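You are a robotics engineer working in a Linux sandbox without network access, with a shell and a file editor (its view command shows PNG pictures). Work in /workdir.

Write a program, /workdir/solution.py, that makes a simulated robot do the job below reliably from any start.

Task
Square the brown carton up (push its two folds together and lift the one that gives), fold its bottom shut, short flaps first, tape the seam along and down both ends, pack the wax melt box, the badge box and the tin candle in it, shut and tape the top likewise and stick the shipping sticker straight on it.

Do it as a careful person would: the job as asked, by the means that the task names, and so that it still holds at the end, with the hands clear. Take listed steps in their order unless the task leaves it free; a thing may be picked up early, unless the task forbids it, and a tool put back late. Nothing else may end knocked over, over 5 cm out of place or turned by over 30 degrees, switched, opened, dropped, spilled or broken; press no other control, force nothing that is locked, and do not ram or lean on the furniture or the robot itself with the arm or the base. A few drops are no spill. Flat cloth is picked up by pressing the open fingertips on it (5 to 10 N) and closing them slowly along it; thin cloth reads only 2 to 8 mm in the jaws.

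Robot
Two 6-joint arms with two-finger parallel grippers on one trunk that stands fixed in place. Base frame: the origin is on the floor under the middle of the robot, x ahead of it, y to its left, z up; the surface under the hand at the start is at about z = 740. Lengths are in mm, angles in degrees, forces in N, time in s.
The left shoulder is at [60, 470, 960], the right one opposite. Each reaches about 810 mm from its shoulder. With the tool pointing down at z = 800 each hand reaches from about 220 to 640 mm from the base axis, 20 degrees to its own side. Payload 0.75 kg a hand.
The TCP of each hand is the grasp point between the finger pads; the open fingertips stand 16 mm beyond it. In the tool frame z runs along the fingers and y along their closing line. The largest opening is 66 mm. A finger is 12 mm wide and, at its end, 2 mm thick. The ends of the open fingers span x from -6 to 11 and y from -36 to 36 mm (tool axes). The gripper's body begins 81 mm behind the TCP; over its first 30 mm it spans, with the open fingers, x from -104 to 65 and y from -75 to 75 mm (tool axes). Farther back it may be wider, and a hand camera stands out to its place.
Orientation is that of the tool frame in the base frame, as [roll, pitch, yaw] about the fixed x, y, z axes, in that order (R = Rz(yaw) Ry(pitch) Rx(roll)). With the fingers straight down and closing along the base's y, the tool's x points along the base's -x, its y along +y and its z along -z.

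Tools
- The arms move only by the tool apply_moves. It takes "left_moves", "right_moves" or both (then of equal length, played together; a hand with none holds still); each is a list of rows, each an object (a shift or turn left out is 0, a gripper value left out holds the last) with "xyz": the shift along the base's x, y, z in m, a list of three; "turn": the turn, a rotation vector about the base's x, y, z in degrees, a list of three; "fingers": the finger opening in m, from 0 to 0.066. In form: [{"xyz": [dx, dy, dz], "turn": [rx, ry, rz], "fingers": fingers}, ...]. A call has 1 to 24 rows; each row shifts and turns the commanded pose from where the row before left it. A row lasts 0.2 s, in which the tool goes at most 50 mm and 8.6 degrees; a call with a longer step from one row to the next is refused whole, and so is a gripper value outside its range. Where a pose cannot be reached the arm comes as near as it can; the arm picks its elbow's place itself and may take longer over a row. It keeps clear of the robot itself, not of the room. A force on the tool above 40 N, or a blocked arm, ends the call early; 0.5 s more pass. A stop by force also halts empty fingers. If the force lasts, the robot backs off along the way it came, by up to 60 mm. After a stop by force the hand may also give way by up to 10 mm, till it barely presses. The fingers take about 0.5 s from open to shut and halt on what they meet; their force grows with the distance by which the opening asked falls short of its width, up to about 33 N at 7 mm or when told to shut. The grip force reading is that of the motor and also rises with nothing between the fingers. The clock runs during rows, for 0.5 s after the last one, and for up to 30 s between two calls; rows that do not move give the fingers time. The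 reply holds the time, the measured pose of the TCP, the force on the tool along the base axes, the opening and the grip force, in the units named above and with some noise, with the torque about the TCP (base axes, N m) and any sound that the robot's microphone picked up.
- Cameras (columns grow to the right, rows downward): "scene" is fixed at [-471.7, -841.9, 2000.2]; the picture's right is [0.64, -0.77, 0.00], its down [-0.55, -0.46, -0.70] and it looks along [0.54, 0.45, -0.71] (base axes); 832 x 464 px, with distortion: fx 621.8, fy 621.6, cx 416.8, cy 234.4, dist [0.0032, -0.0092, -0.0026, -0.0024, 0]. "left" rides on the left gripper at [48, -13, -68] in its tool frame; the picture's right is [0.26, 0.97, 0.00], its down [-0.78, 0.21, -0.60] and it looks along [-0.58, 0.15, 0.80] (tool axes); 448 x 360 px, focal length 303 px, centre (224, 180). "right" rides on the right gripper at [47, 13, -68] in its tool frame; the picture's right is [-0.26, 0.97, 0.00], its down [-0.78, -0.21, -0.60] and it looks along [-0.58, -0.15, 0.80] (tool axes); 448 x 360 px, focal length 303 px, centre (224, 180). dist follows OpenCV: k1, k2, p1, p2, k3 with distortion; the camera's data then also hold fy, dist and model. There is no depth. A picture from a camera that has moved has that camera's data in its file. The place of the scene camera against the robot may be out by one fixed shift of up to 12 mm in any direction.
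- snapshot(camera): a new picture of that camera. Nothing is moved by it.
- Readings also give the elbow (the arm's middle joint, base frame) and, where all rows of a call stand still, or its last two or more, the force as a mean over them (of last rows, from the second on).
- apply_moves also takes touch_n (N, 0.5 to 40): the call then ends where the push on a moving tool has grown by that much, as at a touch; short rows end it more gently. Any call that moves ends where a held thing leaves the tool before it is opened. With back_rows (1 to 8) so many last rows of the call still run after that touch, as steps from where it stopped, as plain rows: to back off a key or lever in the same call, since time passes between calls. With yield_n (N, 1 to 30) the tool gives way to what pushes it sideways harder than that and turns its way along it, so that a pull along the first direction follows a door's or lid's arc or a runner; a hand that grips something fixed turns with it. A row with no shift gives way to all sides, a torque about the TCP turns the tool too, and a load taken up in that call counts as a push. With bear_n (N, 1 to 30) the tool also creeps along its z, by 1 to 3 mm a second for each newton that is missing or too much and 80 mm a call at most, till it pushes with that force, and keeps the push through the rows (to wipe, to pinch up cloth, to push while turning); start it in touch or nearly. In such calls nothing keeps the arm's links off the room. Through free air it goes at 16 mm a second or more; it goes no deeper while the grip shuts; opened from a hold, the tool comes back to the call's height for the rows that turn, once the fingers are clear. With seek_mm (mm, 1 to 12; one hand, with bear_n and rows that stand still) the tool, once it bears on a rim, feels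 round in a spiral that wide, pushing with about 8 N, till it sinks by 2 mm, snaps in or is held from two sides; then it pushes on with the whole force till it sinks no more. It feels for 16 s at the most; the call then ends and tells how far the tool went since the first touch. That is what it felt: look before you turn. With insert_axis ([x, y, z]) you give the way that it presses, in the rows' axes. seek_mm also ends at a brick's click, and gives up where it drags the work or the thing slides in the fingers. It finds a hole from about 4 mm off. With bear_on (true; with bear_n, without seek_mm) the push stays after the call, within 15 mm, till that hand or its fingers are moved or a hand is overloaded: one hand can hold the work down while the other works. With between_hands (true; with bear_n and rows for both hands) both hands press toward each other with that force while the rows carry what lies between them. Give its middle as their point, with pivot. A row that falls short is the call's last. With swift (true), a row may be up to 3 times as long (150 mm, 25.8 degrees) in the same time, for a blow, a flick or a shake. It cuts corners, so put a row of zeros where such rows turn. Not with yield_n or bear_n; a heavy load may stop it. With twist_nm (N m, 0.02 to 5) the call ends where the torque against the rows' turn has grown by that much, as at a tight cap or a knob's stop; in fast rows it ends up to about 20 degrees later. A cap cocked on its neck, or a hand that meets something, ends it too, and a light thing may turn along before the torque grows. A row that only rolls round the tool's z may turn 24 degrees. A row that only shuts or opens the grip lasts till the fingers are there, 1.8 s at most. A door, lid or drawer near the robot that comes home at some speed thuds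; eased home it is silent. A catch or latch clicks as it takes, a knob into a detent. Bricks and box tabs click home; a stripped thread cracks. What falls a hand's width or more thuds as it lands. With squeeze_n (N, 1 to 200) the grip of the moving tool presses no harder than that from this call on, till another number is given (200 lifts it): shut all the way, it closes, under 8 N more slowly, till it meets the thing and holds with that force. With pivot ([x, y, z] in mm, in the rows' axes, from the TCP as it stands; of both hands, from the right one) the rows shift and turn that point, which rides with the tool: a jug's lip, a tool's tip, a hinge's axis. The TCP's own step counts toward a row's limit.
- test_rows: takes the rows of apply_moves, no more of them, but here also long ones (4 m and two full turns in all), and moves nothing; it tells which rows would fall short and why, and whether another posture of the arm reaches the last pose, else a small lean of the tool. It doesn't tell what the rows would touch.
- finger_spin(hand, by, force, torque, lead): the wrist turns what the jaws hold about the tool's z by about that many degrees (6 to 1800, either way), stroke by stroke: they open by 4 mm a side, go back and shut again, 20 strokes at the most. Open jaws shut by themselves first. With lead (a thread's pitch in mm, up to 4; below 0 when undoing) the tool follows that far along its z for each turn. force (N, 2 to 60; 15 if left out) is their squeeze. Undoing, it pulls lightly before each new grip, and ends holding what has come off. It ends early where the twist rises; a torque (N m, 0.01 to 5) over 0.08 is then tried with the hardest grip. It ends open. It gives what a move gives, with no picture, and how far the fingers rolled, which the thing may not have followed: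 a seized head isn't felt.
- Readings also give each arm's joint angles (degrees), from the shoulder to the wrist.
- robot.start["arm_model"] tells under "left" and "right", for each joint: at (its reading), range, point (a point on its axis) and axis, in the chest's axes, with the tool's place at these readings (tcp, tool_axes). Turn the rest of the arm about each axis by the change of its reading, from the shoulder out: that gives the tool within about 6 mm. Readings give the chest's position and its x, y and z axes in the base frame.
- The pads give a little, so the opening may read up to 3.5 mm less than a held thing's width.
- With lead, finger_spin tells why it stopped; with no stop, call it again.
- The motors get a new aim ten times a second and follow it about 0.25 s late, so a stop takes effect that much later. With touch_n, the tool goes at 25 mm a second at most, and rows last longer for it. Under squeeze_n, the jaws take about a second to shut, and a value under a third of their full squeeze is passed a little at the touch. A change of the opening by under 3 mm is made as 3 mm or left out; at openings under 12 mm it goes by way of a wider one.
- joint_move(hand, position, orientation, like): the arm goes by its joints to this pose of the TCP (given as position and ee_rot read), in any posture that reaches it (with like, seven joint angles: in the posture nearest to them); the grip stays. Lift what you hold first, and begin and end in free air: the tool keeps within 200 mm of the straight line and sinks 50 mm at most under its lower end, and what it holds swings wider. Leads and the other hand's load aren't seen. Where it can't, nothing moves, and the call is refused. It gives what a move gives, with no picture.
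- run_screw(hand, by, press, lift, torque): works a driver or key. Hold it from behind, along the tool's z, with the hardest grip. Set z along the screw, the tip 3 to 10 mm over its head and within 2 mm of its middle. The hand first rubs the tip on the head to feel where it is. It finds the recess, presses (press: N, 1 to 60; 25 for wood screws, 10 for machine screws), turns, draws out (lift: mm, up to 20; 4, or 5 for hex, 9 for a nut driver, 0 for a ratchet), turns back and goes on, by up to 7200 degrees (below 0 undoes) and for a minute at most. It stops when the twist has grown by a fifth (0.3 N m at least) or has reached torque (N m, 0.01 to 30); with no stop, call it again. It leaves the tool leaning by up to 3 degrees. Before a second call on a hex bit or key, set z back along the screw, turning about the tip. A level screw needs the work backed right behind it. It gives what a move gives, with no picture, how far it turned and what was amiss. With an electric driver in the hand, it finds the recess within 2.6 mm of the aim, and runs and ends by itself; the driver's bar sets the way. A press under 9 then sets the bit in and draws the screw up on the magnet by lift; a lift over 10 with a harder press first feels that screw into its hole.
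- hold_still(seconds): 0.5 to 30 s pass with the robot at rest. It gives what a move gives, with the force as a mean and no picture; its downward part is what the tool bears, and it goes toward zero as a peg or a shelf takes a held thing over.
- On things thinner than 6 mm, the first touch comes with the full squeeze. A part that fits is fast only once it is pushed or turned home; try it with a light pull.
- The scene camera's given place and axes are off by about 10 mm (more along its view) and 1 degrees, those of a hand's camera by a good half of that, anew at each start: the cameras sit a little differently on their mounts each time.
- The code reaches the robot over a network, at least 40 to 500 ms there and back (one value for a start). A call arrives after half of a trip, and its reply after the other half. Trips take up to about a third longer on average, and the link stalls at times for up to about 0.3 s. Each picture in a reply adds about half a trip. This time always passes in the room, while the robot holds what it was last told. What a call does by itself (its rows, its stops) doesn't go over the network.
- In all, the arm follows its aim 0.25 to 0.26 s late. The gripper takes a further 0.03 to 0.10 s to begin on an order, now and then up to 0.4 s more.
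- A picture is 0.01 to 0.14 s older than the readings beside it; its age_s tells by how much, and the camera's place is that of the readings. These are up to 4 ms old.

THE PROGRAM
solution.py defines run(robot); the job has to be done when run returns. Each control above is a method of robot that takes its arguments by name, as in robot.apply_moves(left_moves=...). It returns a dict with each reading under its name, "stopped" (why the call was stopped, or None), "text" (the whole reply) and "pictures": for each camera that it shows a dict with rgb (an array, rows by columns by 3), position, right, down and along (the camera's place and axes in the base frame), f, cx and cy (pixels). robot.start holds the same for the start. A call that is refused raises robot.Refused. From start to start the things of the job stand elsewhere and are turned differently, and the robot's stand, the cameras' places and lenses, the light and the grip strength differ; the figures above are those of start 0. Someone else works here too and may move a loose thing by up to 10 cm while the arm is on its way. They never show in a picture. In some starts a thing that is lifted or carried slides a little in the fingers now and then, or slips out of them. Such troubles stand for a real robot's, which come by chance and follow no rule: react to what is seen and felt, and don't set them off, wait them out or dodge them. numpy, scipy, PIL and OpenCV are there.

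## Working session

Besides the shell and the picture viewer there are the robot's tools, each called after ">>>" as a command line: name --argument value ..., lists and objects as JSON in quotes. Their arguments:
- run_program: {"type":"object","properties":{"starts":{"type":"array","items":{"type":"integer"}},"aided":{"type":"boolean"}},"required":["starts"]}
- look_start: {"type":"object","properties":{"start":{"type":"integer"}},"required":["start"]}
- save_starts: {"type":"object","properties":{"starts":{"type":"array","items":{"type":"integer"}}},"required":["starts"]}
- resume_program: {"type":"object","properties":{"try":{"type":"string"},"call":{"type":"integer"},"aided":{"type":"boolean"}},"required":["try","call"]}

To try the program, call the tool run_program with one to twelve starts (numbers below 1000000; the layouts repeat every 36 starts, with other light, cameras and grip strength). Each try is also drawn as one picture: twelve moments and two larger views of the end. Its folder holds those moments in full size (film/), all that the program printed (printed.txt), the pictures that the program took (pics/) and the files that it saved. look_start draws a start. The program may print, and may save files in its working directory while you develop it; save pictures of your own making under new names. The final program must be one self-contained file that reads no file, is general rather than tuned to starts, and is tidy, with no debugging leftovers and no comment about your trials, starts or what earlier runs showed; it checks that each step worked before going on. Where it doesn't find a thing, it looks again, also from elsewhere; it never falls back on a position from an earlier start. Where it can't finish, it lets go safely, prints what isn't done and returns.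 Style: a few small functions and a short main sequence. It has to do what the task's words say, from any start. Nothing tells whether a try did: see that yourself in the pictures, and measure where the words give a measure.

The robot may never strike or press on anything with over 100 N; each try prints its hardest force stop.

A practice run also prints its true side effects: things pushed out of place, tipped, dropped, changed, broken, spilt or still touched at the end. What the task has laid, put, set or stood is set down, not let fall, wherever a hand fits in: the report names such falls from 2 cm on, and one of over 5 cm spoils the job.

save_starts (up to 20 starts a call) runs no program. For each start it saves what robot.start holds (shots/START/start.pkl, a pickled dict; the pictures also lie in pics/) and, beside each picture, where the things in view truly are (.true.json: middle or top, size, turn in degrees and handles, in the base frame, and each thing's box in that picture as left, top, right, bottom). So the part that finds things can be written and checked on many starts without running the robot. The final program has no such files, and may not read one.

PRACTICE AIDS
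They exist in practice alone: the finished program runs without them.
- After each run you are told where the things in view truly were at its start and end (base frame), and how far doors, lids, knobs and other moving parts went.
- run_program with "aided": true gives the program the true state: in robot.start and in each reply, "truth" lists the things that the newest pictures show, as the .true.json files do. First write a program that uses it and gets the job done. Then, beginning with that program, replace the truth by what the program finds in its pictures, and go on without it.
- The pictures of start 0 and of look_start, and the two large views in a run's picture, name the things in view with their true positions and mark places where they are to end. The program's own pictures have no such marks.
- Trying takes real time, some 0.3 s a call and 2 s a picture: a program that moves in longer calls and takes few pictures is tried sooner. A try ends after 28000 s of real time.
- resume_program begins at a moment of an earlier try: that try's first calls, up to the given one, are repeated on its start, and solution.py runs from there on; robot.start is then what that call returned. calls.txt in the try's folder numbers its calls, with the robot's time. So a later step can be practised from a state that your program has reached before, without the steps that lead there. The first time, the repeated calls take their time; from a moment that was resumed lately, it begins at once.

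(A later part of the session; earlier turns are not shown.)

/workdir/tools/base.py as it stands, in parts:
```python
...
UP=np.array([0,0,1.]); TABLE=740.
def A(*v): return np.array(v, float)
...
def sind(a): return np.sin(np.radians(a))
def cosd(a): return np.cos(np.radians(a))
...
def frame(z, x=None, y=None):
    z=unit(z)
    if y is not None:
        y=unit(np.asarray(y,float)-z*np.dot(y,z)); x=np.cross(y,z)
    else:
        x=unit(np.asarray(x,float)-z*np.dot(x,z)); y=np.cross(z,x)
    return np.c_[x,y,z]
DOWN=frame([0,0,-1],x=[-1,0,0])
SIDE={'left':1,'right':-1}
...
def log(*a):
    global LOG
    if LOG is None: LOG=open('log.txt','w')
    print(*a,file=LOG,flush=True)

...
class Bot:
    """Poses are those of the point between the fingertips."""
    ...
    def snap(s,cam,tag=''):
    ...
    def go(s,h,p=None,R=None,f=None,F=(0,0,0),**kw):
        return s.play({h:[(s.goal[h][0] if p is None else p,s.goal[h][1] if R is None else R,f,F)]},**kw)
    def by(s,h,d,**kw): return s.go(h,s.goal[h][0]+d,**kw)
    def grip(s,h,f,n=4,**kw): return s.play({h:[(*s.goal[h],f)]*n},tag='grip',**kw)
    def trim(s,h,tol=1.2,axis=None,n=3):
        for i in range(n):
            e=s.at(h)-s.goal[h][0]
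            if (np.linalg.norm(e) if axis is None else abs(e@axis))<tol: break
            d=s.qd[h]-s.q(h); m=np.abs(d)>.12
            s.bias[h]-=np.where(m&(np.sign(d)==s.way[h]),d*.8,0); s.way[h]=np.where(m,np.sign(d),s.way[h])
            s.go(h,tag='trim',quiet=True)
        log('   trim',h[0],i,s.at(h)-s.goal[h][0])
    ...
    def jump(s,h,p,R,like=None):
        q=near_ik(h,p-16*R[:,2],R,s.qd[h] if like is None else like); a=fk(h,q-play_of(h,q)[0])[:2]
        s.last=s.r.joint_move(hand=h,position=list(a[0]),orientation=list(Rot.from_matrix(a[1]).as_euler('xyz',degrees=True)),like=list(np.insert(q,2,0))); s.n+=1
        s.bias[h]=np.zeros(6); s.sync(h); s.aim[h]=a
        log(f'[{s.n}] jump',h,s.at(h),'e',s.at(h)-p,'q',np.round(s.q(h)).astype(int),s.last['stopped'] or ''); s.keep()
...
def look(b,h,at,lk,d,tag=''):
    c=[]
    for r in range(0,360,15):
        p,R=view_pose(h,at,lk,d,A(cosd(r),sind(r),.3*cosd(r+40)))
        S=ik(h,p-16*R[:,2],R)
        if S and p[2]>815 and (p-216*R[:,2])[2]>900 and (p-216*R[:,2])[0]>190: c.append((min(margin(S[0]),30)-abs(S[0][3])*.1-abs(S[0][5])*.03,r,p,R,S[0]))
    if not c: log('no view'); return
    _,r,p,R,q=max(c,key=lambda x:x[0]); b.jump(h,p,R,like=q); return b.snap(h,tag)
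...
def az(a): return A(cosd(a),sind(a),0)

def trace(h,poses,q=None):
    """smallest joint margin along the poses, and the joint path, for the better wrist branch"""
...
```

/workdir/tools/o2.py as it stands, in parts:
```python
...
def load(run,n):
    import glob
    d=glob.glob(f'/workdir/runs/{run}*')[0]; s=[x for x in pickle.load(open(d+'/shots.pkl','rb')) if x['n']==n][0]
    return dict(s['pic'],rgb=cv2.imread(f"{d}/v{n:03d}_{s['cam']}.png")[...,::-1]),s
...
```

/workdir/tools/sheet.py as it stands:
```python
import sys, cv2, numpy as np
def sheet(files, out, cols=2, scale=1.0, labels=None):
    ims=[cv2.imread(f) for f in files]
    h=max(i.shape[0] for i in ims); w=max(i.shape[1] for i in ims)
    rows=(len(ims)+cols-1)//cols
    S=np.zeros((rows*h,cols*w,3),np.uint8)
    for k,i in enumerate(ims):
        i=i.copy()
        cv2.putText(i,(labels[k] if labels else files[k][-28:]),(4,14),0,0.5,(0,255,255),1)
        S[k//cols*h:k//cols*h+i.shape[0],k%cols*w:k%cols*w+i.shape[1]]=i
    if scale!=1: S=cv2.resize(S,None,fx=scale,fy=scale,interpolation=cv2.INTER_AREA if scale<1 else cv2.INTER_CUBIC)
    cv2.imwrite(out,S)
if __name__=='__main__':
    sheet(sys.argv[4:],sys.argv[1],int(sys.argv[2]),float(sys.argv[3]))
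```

```bash
cd /workdir && tools/lg 071 | cut -c1-170 | tail -n +12 | sed 's/ q \[.*//'; python3 tools/show.py - 5 266 scene
```

```text
[6] r [402.2 -150. 865. ] e [2. 0.6 -1. ] F [-1 -12 1] op 65.8
 [7] snap scene bbf=90 btf=1 bw=90 fbf=90 ftf=0 lbf=90 lw=90 rbf=90 rtf=-0 rw=90 ([401.0, -148.0, 866.0], -1.0, 90)
 box o [400.8 -146.5 866.3] c [402. -71.5 866.3] u az -0.7 uz 0.00 vz -1.00 th 89.8
[8] ph0 l [403.6 9.9 887.3] e [0.8 -1. 1.3] F [3 8 -3] op 65.8
[8] ph0 r [402.7 -149.8 887.4] e [2.6 0.8 1.4] F [3 -9 -2] op 65.5
 [9] snap scene bbf=90 btf=1 bw=90 fbf=90 ftf=0 lbf=90 lw=90 rbf=90 rtf=-0 rw=90 ([401.0, -148.0, 889.0], 0.0, 91)
 box o [400.9 -146.4 889.2] c [401.6 -71.5 887.9] u az -0.4 uz 0.02 vz -1.00 th 89.8
[10] ph45 l [398.1 8.7 927.6] e [-0.5 -1.1 2.1] F [0 9 0] op 65.8
[10] ph45 r [399.6 -149.3 927. ] e [3.5 0.2 1.5] F [-2 -10 1] op 65.5
 [11] snap scene bbf=90 btf=1 bw=90 fbf=90 ftf=0 lbf=90 ltf=0 lw=90 ([402.0, -150.0, 937.0], -2.0, 92)
 box o [402. -148.1 937. ] c [401.8 -73.1 934. ] u az -1.8 uz -0.70 vz -0.72 th 89.8
[12] ph90 l [396.2 7.9 873.2] e [1.6 -0.7 5.2] F [0 8 2] op 66.0
[12] ph90 r [391.9 -147.8 865.9] e [-0. 0.6 -2.1] F [0 -7 -2] op 65.8
 [13] snap scene bbf=90 btf=1 fbf=90 ftf=0 lbf=90 ltf=0 lw=90 ([402.0, -150.0, 876.0], -15.0, 90)
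 box o [402.4 -147.8 875.9] c [403.4 -72.8 875.4] u az -10.7 uz -1.00 vz -0.01 th 89.8
[14] ph135 l [394.6 9.5 879.2] e [4.2 0.3 4.6] F [4 6 -2] op 66.0
[14] ph135 r [384.9 -145.6 872.1] e [-2.9 3.5 -2.4] F [1 -7 -5] op 66.0
 [15] snap scene bbf=90 btf=1 bw=90 ftf=0 ltf=0 lw=90 rtf=-0 rw=90 ([403.0, -147.0, 878.0], 179.0, 91)
 box o [403.2 -145.5 878. ] c [405.1 -70.5 877.2] u az 178.8 uz -0.72 vz 0.70 th 89.7
[16] ph180 l [387.7 9.3 814.8] e [1.4 -0.5 0.8] F [-1 12 1] op 66.0
[16] ph180 r [380.2 -146.7 811.9] e [-3.6 3.1 -2.1] F [-3 -10 2] op 65.8
 [17] snap scene bbf=90 btf=1 bw=90 ftf=0 lbf=90 ltf=0 lw=90 rbf=90 rtf=-0 rw=90 ([400.0, -147.0, 809.0], 180.0, 91)
 box o [400.6 -145. 809.1] c [400.3 -70. 807.6] u az 180.0 uz -0.01 vz 1.00 th 89.7
[18] l [389.6 8.6 801.5] e [3.3 -1.2 10.5] F [-4 17 10] op 65.8
[18] r [381.6 -147.1 795.2] e [-2.1 2.6 4.2] F [-6 -14 9] op 66.0
 [19] snap scene bbf=90 btf=1 bw=90 ftf=0 lbf=90 ltf=0 lw=90 rbf=90 rtf=-0 rw=90 ([402.0, -148.0, 792.0], 180.0, 90)
 box o [401.7 -145.7 792.1] c [401.7 -70.7 792.3] u az 179.7 uz 0.00 vz 1.00 th 89.7
[20] l [387. 48.6 968.7] e [0.1 -1.1 4.7] F [0 -1 -2] op 65.8
[20] r [383.1 -188.4 964.5] e [0. 1.4 0.5] F [0 0 -3] op 65.8
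 [21] snap scene bbf=90 btf=1 bw=90 ftf=0 lbf=90 ltf=0 lw=90 rbf=90 rtf=-0 rw=90 ([404.0, -147.0, 792.0], -180.0, 90)
 box o [404.1 -145.4 792.2] c [403.5 -70.4 792.3] u az -179.9 uz -0.00 vz 1.00 th 89.7
 [22] snap scene bbf=90 btf=1 bw=90 ftf=0 lbf=90 ltf=0 lw=90 rbf=90 rtf=-0 rw=90 ([404.0, -147.0, 792.0], -180.0, 90)
 box o [404.1 -145.4 792.2] c [403.5 -70.4 792.3] u az -179.9 uz -0.00 vz 1.00 th 89.7
[1. 0. 0.]
left 38.25182509617758 [46.3 29.3 68.1 21.2 63.2 130. ] [32.5 22.3 110.2 -76.5 -58.8 46.8]
[23] jump left [401. 70.5 967.8] e [-2.1 0.9 4.8]
[24] l [400.1 8.2 962.7] e [-3.2 -1.4 -0.3] F [-3 4 -1] op 0.0
right 51.04894496062775 [32.4 11.9 95.1 27.2 60.2 111.2] [12.4 13.9 125.1 -87.8 -72.1 41.5]
[25] jump right [403.2 -213.4 960.2] e [-0.7 -3. -2.8]
[26] r [402.9 -149.8 959.8] e [-0.8 0.6 -3.2] F [-2 -1 -1] op 0.0
[27] l [405.9 -16.2 907.3] e [2.6 1.2 4.3] F [-3 3 3] op 0.0
[27] r [404.8 -124. 905.2] e [1.1 -0.6 2.2] F [0 -1 1] op 0.0
 [28] snap scene btf=2 bw=90 ftf=0 ltf=0 lw=90 rtf=-0 rw=90 ([404.0, -147.0, 792.0], -180.0, 90)
 box o [404. -145.4 791.9] c [403.5 -70.4 792. ] u az -179.9 uz -0.00 vz 1.00 th 89.7
[29] ph-8 l [406.1 1.1 905.7] e [2.8 0.9 1.5] F [3 -8 2] op 0.0
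[29] ph-8 r [403.9 -142.9 904.9] e [0.2 -1.9 0.8] F [3 5 0] op 0.0
[30] ph-16 l [405.9 15.9 901.3] e [2.6 4.1 -2. ] F [2 -8 2] op 0.0
[30] ph-16 r [403.6 -157.4 902.5] e [-0.1 -4.7 -0.8] F [4 7 -1] op 0.0
 [31] snap scene btf=-24 bw=90 ftf=-20 ltf=0 lw=90 rtf=-0 ([404.0, -147.0, 792.0], -180.0, 90)
 box o [404. -145.5 792. ] c [403.3 -70.5 792. ] u az -179.8 uz -0.00 vz 1.00 th 89.7
[32] ph-28 l [404.8 31.2 893. ] e [1.6 2.9 -5.1] F [4 -8 -1] op 0.0
[32] ph-28 r [403. -168.5 898.6] e [-0.7 0.6 0.5] F [4 6 0] op 0.0
[33] ph-40 l [400.5 37.5 890.2] e [-2.7 -1.3 -1.8] F [3 -8 0] op 0.0
[33] ph-40 r [402.1 -178.4 892.6] e [-1.7 1.2 0.6] F [3 7 0] op 0.0
 [34] snap scene bbf=90 btf=-40 bw=90 ftf=-38 lbf=90 ltf=0 lw=90 rtf=-0 rw=90 ([402.0, -146.0, 792.0], -179.0, 90)
 box o [401.9 -144.3 792.1] c [400. -69.3 792.2] u az -178.9 uz -0.00 vz 1.00 th 89.7
[35] ph-52 l [399.7 43.1 885.3] e [-3.5 -4.7 1.4] F [2 -9 2] op 0.0
[35] ph-52 r [401.7 -188.2 884. ] e [-2.1 0.4 0.1] F [0 4 5] op 0.0
[36] ph-64 l [403.7 55.4 876.1] e [0.5 0.4 2.1] F [3 -4 4] op 0.0
[36] ph-64 r [404.3 -198.8 872.6] e [0.5 -3. -1.4] F [0 2 6] op 0.0
 [37] snap scene bbf=90 btf=-61 bw=90 ftf=-63 lbf=90 ltf=0 lw=90 rbf=90 rtf=-0 rw=90 
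 box o [401.3 -144.2 792.2] c [399.6 -69.2 792.3] u az -179.0 uz -0.00 vz 1.00 th 89.7
[38] ph-76 l [402.8 60.7 860.4] e [-0.4 0.9 -2.5] F [3 -3 5] op 0.0
[38] ph-76 r [403.2 -200.1 863.1] e [-0.7 0.6 0.1] F [1 3 6] op 0.0
[39] ph-88 l [402.8 62.5 848.1] e [-0.4 0.1 -2.9] F [0 -2 5] op 0.0
[39] ph-88 r [402.8 -202.5 850.7] e [-1.1 0.7 -0.3] F [1 0 6] op 0.0
 [40] snap scene bbf=90 btf=-89 bw=90 fbf=90 ftf=-84 lbf=90 ltf=0 lw=90 rbf=90 rtf=-0 rw=90 ([401.0, -146.0, 792.0], -179.0, 90)
 box o [401.2 -144.2 792.3] c [399.5 -69.3 792.3] u az -179.0 uz 0.00 vz 1.00 th 89.7
[41] ph-100 l [403.1 62.5 837.2] e [-0.1 0.1 -1.7] F [0 0 5] op 0.0
[41] ph-100 r [402.9 -203.2 838.6] e [-0.9 0. -0.3] F [-1 -2 5] op 0.0
[42] ph-112 l [403.2 59.9 825.7] e [0. 0. -1.3] F [0 0 6] op 0.0
[42] ph-112 r [403.3 -201. 827.9] e [-0.5 -0.3 0.9] F [0 -2 6] op 0.0
 [43] snap scene bbf=90 btf=-111 bw=90 fbf=90 ftf=-106 lbf=90 ltf=0 lw=90 rbf=90 rtf=-0 ([401.0, -146.0, 792.0], -179.0, 90)
 box o [401.1 -144. 792.4] c [399.5 -69. 792.4] u az -179.0 uz 0.00 vz 1.00 th 89.7
[44] l [402.4 62.5 967.9] e [-0.8 1.9 -3.1] F [0 -1 -2] op 0.0
[44] r [402.3 -201.8 971.6] e [-1.6 -0.5 0.5] F [0 0 -1] op 0.0
 [45] snap scene btf=-67 bw=90 ftf=-64 ltf=0 lw=90 rtf=-0 ([401.0, -146.0, 792.0], -179.0, 90)
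 box o [401.4 -143.9 792. ] c [399.8 -69. 792. ] u az -179.0 uz -0.00 vz 1.00 th 89.7
 [46] snap scene btf=-67 bw=90 ftf=-64 ltf=0 lw=90 rtf=-0 ([401.0, -146.0, 792.0], -179.0, 90)
 box o [401.4 -143.9 792. ] c [399.8 -69. 792. ] u az -179.0 uz -0.00 vz 1.00 th 89.7
```

View /workdir/view/a.png

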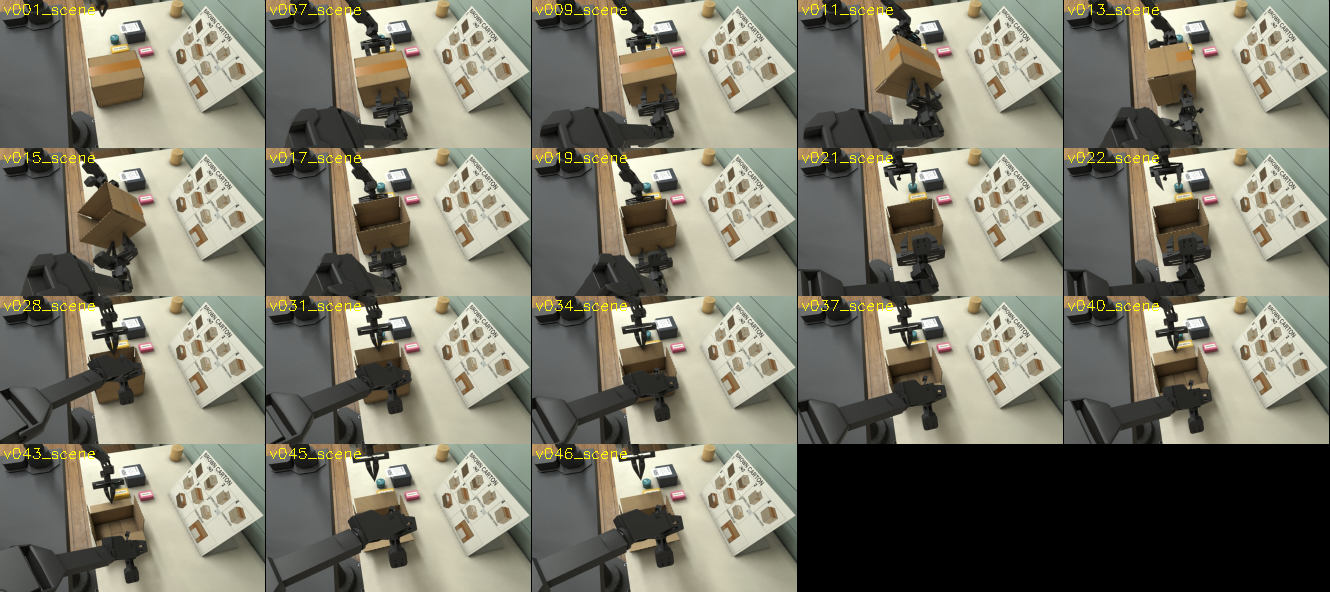

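```bash
cd /workdir
cat tools/layouts.py; ls shots | tr '\n' ' '; python3 - <<'EOF'
import json,glob,numpy as np
for s in range(36):
    T={}
    for f in glob.glob(f'/workdir/shots/{s}/**/*.true.json',recursive=True)+glob.glob(f'/workdir/shots/{s}/*.true.json'):
        d=json.load(open(f)); d=d if isinstance(d,list) else d.get('things',d)
        for t in d: T[t['name']]=t
    g=lambda n:(f"({T[n]['centre'][0]:.0f},{T[n]['centre'][1]:.0f},{T[n].get('yaw',0):.0f})" if n in T else '-')
    print(s,'cart',g('brown carton'),'feed',g('label feeder'),'wax',g('wax melt box'),'bad',g('badge box'),'can',g('tin candle'),'gun',g('red tape gun'))
EOF
```

```text
import json,glob,numpy as np,cv2
def truth(s):
    T={}
    for f in glob.glob(f'/workdir/shots/{s}/pics/*.true.json'):
        d=json.load(open(f))
        for t in (d if isinstance(d,list) else d.get('things',d)): T[t['name']]=t
    return T
if __name__=='__main__':
  ims=[]; k=.2
  for s in range(36):
    T=truth(s); im=np.full((135,270,3),255,np.uint8); px=lambda P:np.int32([( (470-p[1])*k,(800-p[0])*k) for p in P])
    cv2.line(im,*map(tuple,px([(170,470),(170,-870)])),(0,0,0)); cv2.circle(im,tuple(px([(400,0)])[0]),2,(0,0,255),-1)
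    for n,col in (('brown carton',(60,120,180)),('wax melt box',(0,200,220)),('badge box',(180,80,255)),('tin candle',(160,160,0)),('label feeder',(120,0,0)),('red tape gun',(0,0,220))):
        t=T.get(n)
        if not t: continue
        a=np.radians(t['yaw']); u=np.array([np.cos(a),np.sin(a)]); v=np.array([-u[1],u[0]]); c=np.array(t['centre'][:2]); L,W=t['size'][:2]
        if n=='brown carton': c=c+75*u; L,W=360,252
        cv2.polylines(im,[px([c+u*L/2*i+v*W/2*j for i,j in((1,1),(1,-1),(-1,-1),(-1,1))])],True,col,1,cv2.LINE_AA)
    cv2.putText(im,str(s),(2,12),0,.45,(0,0,0)); cv2.rectangle(im,(0,0),(269,134),(200,200,200)); ims.append(im)
  cv2.imwrite('/workdir/view/a.png',np.vstack([np.hstack(ims[i:i+6]) for i in range(0,36,6)]))
0 1 10 108 11 12 13 14 144 15 16 17 18 180 19 2 20 21 216 22 23 24 25 252 26 27 28 288 29 3 30 31 32 324 33 34 35 36 37 38 39 4 5 6 7 72 8 9 0 cart (358,-149,-79) feed (498,141,-103) wax (340,203,-85) bad (248,177,1) can (279,95,-152) gun (506,-491,-8)
1 cart (478,-95,-95) feed (490,198,-69) wax (263,-47,-89) bad (343,236,-71) can (316,120,-171) gun -
2 cart - feed (565,177,-92) wax (347,303,-123) bad (337,145,98) can (448,152,-129) gun -
3 cart (343,-178,-91) feed (353,216,-94) wax (413,-15,-174) bad (245,126,93) can (282,-3,-97) gun -
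4 cart - feed (495,240,-74) wax (264,142,-134) bad (471,-49,121) can (383,108,173) gun -
5 cart (419,-155,-90) feed (530,140,-90) wax (436,33,10) bad (295,203,1) can (408,215,-115) gun -
6 cart (408,-111,-105) feed - wax (328,72,-12) bad (301,276,-18) can (336,186,-23) gun -
7 cart (341,-198,-76) feed (470,150,-72) wax (359,-6,-37) bad (331,99,-168) can (223,-14,-96) gun -
8 cart (281,-245,-84) feed (497,-14,-96) wax (231,-18,-91) bad (350,1,-128) can (363,108,-67) gun (334,-598,23)
9 cart (384,-265,-57) feed - wax (256,-58,140) bad (369,148,106) can (551,-142,-18) gun (402,-680,-16)
10 cart (311,-70,-83) feed (579,148,-91) wax (373,304,-124) bad (290,162,60) can (398,138,-4) gun -
11 cart (435,-78,-103) feed (463,291,-95) wax (535,113,-17) bad (332,128,-79) can (256,244,-15) gun -
12 cart (469,-55,-90) feed (580,240,-90) wax (452,148,-135) bad (344,294,158) can (348,196,111) gun -
13 cart (367,-212,-113) feed (536,4,-88) wax (371,-26,-81) bad (269,108,114) can (261,-5,-42) gun (443,-577,20)
14 cart (383,-21,-89) feed (481,244,-61) wax (255,391,-18) bad (329,142,151) can (302,262,171) gun (439,-399,25)
15 cart (420,-110,-67) feed - wax (483,145,-74) bad (383,142,-103) can (537,324,15) gun -
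16 cart - feed (489,222,-97) wax (335,282,-83) bad (244,172,-5) can (469,73,-172) gun (430,-467,-7)
17 cart (350,-59,-89) feed (480,290,-90) wax (482,98,12) bad (339,321,-117) can (313,113,107) gun -
18 cart (302,-121,-80) feed (563,166,-85) wax (394,81,-1) bad (352,207,129) can (228,169,104) gun -
19 cart (461,-68,-76) feed - wax (445,143,-171) bad (283,162,177) can (361,276,168) gun -
20 cart - feed (551,5,-88) wax (396,-19,7) bad (286,143,109) can (395,162,23) gun (454,-571,19)
21 cart - feed (527,209,-89) wax (357,160,4) bad (247,280,-140) can (345,321,31) gun -
22 cart (405,-162,-55) feed (477,220,-75) wax (566,31,176) bad (317,110,61) can (335,-1,-80) gun (499,-502,3)
23 cart (501,-135,-82) feed - wax (490,60,85) bad (408,235,-7) can (350,97,-48) gun -
24 cart (446,-269,-83) feed (413,117,-96) wax (330,-53,80) bad (289,175,50) can (234,43,156) gun -
25 cart - feed (573,133,-59) wax (332,110,-82) bad (319,282,156) can (435,186,-177) gun -
26 cart (369,-143,-75) feed - wax (387,96,162) bad (396,272,-11) can (272,93,-25) gun -
27 cart - feed - wax (262,236,-93) bad (478,195,6) can (417,88,-112) gun -
28 cart - feed (547,296,-92) wax (441,173,15) bad (280,281,-30) can (431,325,-141) gun -
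29 cart (443,-78,-84) feed - wax (407,100,14) bad (318,274,171) can (458,287,96) gun -
30 cart (322,21,-2) feed (585,210,-91) wax (407,177,-1) bad (416,284,15) can (243,237,110) gun (379,-330,9)
31 cart - feed - wax (493,-68,-173) bad - can (271,-36,-128) gun (408,-609,19)
32 cart (419,-205,-90) feed - wax (380,-20,90) bad (374,170,-127) can (487,-34,118) gun -
33 cart (469,-5,-90) feed (580,290,-90) wax (469,180,0) bad (612,133,179) can (457,272,40) gun -
34 cart - feed - wax (346,175,-127) bad (502,0,-100) can (406,11,-114) gun -
35 cart (438,-122,-88) feed (536,105,-111) wax (386,310,173) bad (284,103,-28) can (385,139,115) gun (504,-456,24)
```

```bash
cd /workdir
cat > tools/e53.py <<'EOF'
def run(robot):
    b=Bot(robot)
    for h in SIDE: b.bias[h]*=0
    b.snap('scene'); t=b.T['shipping sticker']; c=A(*t['centre']); d=az(t['yaw']+90); n=np.cross(UP,d); g=c-45*d; L=25
    z=d*cosd(L)-UP*sind(L); opts=[]
    for k in (1,-1):
        R=frame(z,x=k*n); m,Q=trace('left',[(g-60*z,R),(g,R),(g-100*d+150*UP,R),(A(340,-70,960),R)]); log(k,m,Q[0],Q[-1]); opts.append((m,k,R,Q[0]))
    m,k,R,q=max(opts,key=lambda x:x[0])
    b.go('right',A(400,-350,1100),DOWN,66); look(b,'right',g+A(-20,0,20),A(0,1,-.45),430)
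    b.jump('left',g-60*z+120*UP,R,like=q); b.go('left',g-45*z,R,30,free=True); b.go('left',g-25*z,free=True); b.go('left',g,step=10); b.trim('left'); b.snap('left'); b.snap('right')
    b.grip('left',0,6); b.snap('left'); b.snap('right'); log(b.T['shipping sticker'])
    for dd in (A(-10,0,3),A(-20,0,5),A(-30,0,10),A(-40,0,20),A(-20,0,60)):
        b.by('left',dd,step=8); b.snap('right'); log(b.T['shipping sticker'])
    b.snap('left'); b.snap('scene')
EOF
tools/mk e53 068
```

```text
call 377 time 450.2 state of 450.1
```

>>> resume_program --try "068_start33" --call 377 --aided true

```text
start 33: the program ran to its end; ended at 474 s after 28 calls; force stops 0; side effects: order sticker is still touched; picture: runs/072_start33/film.png
truly, at the start (base frame, mm): brown carton middle [469.0, -5.0, 742.0], turned -90.0 degrees; wax melt box middle [469.0, 180.0, 756.0], turned 0.0 degrees; brown carton inside top [424.0, -5.0, 818.0], turned -90.0 degrees; badge box middle [612.0, 133.0, 754.0], turned 179.0 degrees; tin candle middle [457.0, 272.0, 758.0], turned 40.0 degrees; shipping sticker middle [554.0, 290.0, 815.0], turned -90.0 degrees; brown carton front bottom flap middle [380.0, -5.0, 742.0], turned to 0.0 degrees (shut 90.0, open 0.0); brown carton back bottom flap middle [380.0, -155.0, 751.0], turned to 0.0 degrees (shut 90.0, open 0.0); brown carton left bottom flap middle [384.0, 25.0, 748.0], turned to 0.0 degrees (shut 90.0, open 0.0); label feeder middle [580.0, 290.0, 777.0], turned -90.0 degrees; brown carton right bottom flap middle [384.0, -185.0, 744.0], turned to -0.0 degrees (shut 90.0, open 0.0); brown carton left wall middle [469.0, 25.0, 748.0], turned to 2.0 degrees (shut 90.0, open 0.0); brown carton back wall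 middle [469.0, -155.0, 751.0], turned to 178.0 degrees (shut 90.0, open 0.0); brown carton right wall middle [469.0, -185.0, 744.0], turned to 2.0 degrees (shut 90.0, open 0.0); brown carton left top flap middle [554.0, 25.0, 748.0], turned to 0.0 degrees (shut 90.0, open 0.0); brown carton front top flap middle [558.0, -5.0, 742.0], turned to 0.0 degrees (shut 90.0, open 0.0)
truly, at the end (base frame, mm): brown carton middle [400.0, -147.0, 866.0], turned -1.0 degrees; wax melt box middle [469.0, 180.0, 756.0], turned 0.0 degrees; brown carton inside top [401.0, -70.0, 911.0], turned -1.0 degrees; badge box middle [612.0, 133.0, 754.0], turned 179.0 degrees; tin candle middle [457.0, 272.0, 758.0], turned 40.0 degrees; shipping sticker middle [424.0, 291.0, 894.0], turned -89.0 degrees; brown carton back bottom flap middle [402.0, -31.0, 917.0], turned to 90.3 degrees (shut 90.0, open 0.0); brown carton right bottom flap middle [470.0, -71.0, 913.0], turned to 90.0 degrees (shut 90.0, open 0.0); brown carton front bottom flap middle [401.0, -109.0, 917.0], turned to 90.2 degrees (shut 90.0, open 0.0); brown carton back wall middle [403.0, 7.0, 866.0], turned to 90.2 degrees (shut 90.0, open 0.0); brown carton left bottom flap middle [333.0, -69.0, 913.0], turned to 90.0 degrees (shut 90.0, open 0.0); brown carton right wall middle [508.0, -71.0, 866.0], turned to 89.8 degrees (shut 90.0, open 0.0); brown carton left wall middle [295.0, -68.0, 866.0], turned to 89.8 degrees (shut 90.0, open 0.0); brown carton back top flap middle [403.0, 6.0, 778.0], turned to 1.9 degrees (shut 90.0, open 0.0); brown carton right top flap middle [508.0, -72.0, 782.0], turned to -0.0 degrees (shut 90.0, open 0.0); label feeder middle [580.0, 290.0, 777.0], turned -90.0 degrees
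truly, parts that move: brown carton front bottom flap turns from 90 (shut) to 0 (open) degrees: 0 at the start, 0 to 90.2 on the way, 90.2 at the end; brown carton back bottom flap turns from 90 (shut) to 0 (open) degrees: 0 at the start, 0 to 90.3 on the way, 90.3 at the end; brown carton left bottom flap turns from 90 (shut) to 0 (open) degrees: 0 at the start, 0 to 90 on the way, 90 at the end; brown carton right bottom flap turns from 90 (shut) to 0 (open) degrees: -0 at the start, -0 to 90 on the way, 90 at the end; brown carton left wall turns from 90 (shut) to 0 (open) degrees: 2 at the start, 2 to 89.8 on the way, 89.8 at the end; brown carton back wall turns from 90 (shut) to 0 (open) degrees: 178 at the start, 90.2 to 178 on the way, 90.2 at the end; brown carton right wall turns from 90 (shut) to 0 (open) degrees: 2 at the start, 2 to 89.8 on the way, 89.8 at the end; brown carton left top flap turns from 90 (shut) to 0 (open) degrees: 0 at the start, 0 to 0 on the way, 0 at the end
```

```bash
cd /workdir && tools/lg 072 | grep -v 'snap [lsr]' | cut -c1-200; python3 tools/show.py - 4 336 all
```

```text
1 24.41741319649344 [42.2 22.3 138.5 -129.1 51.6 73.6] [81.1 45.6 59.1 -67.4 76. 9.9]
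-1 24.41741319649344 [42.2 22.3 138.5 50.9 -51.6 73.6] [81.1 45.6 59.1 112.6 -76. 9.9]
[2] r [397.7 -347.3 1110. ] e [-2.3 2.7 10. ] F [-2 -1 -2] op 65.8 q [19 2 75 2 104 19]
[3] jump right [459.2 -3.6 1009.1] e [0.3 -1.6 11.7] q [49 21 81 4 32 -90] 
[5] jump left [456. 290.8 959. ] e [1.3 0.8 -1.4] q [42 -1 135 -105 39 40] 
[6] l [468. 289.7 834.6] e [-0.3 -0.3 0.5] F [-1 1 1] op 29.9 q [40 24 136 -130 51 73]
[7] l [485.6 290.4 825.3] e [-0.8 0.4 -0.3] F [-2 1 1] op 29.9 q [38 27 133 -134 50 75]
[8] l [508.1 289.2 813.8] e [-0.9 -0.8 -1.2] F [-2 0 0] op 29.9 q [36 31 129 -136 49 75]
 trim l 2 [1.1 1.6 1. ]
[14] grip l [510.9 291.9 817.7] e [1.9 1.9 2.7] F [-2 0 6] op 0.0 q [35 31 129 -136 50 73]
{'name': 'shipping sticker', 'centre': [555.0, 290.0, 823.0], 'size': [76.0, 114.0, 0.0], 'yaw': -90.0, 'tilt': 0, 'foot_top_z': [815.0, 830.0]}
[17] l [501.2 292.3 820.1] e [2.2 2.3 2.1] F [5 -2 -5] op 0.0 q [36 29 130 -135 50 74]
{'name': 'shipping sticker', 'centre': [546.0, 291.0, 824.0], 'size': [76.0, 114.0, 0.0], 'yaw': -89.0, 'tilt': 3, 'foot_top_z': [815.0, 833.0]}
[19] l [480.9 290.9 823.8] e [1.9 0.9 0.8] F [2 -1 -2] op 0.0 q [39 28 134 -133 52 75]
{'name': 'shipping sticker', 'centre': [525.0, 289.0, 826.0], 'size': [76.0, 114.0, 0.0], 'yaw': -89.0, 'tilt': 8, 'foot_top_z': [815.0, 837.0]}
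[21] l [450.7 291.5 834.3] e [1.7 1.5 1.3] F [1 -1 -2] op 0.0 q [43 24 139 -130 54 76]
{'name': 'shipping sticker', 'centre': [494.0, 290.0, 831.0], 'size': [76.0, 114.0, 0.0], 'yaw': -89.0, 'tilt': 16, 'foot_top_z': [815.0, 848.0]}
[23] l [411.2 291. 854.1] e [2.2 1. 1.1] F [1 -1 -2] op 0.0 q [49 17 145 -122 55 73]
{'name': 'shipping sticker', 'centre': [447.0, 289.0, 835.0], 'size': [76.0, 114.0, 0.0], 'yaw': -89.0, 'tilt': 36, 'foot_top_z': [803.0, 867.0]}
[25] l [388.7 291.4 913.8] e [-0.3 1.4 0.8] F [2 -1 -2] op 0.0 q [53 1 147 -108 50 57]
{'name': 'shipping sticker', 'centre': [424.0, 291.0, 894.0], 'size': [76.0, 114.0, 0.0], 'yaw': -89.0, 'tilt': 37, 'foot_top_z': [861.0, 927.0]}
```

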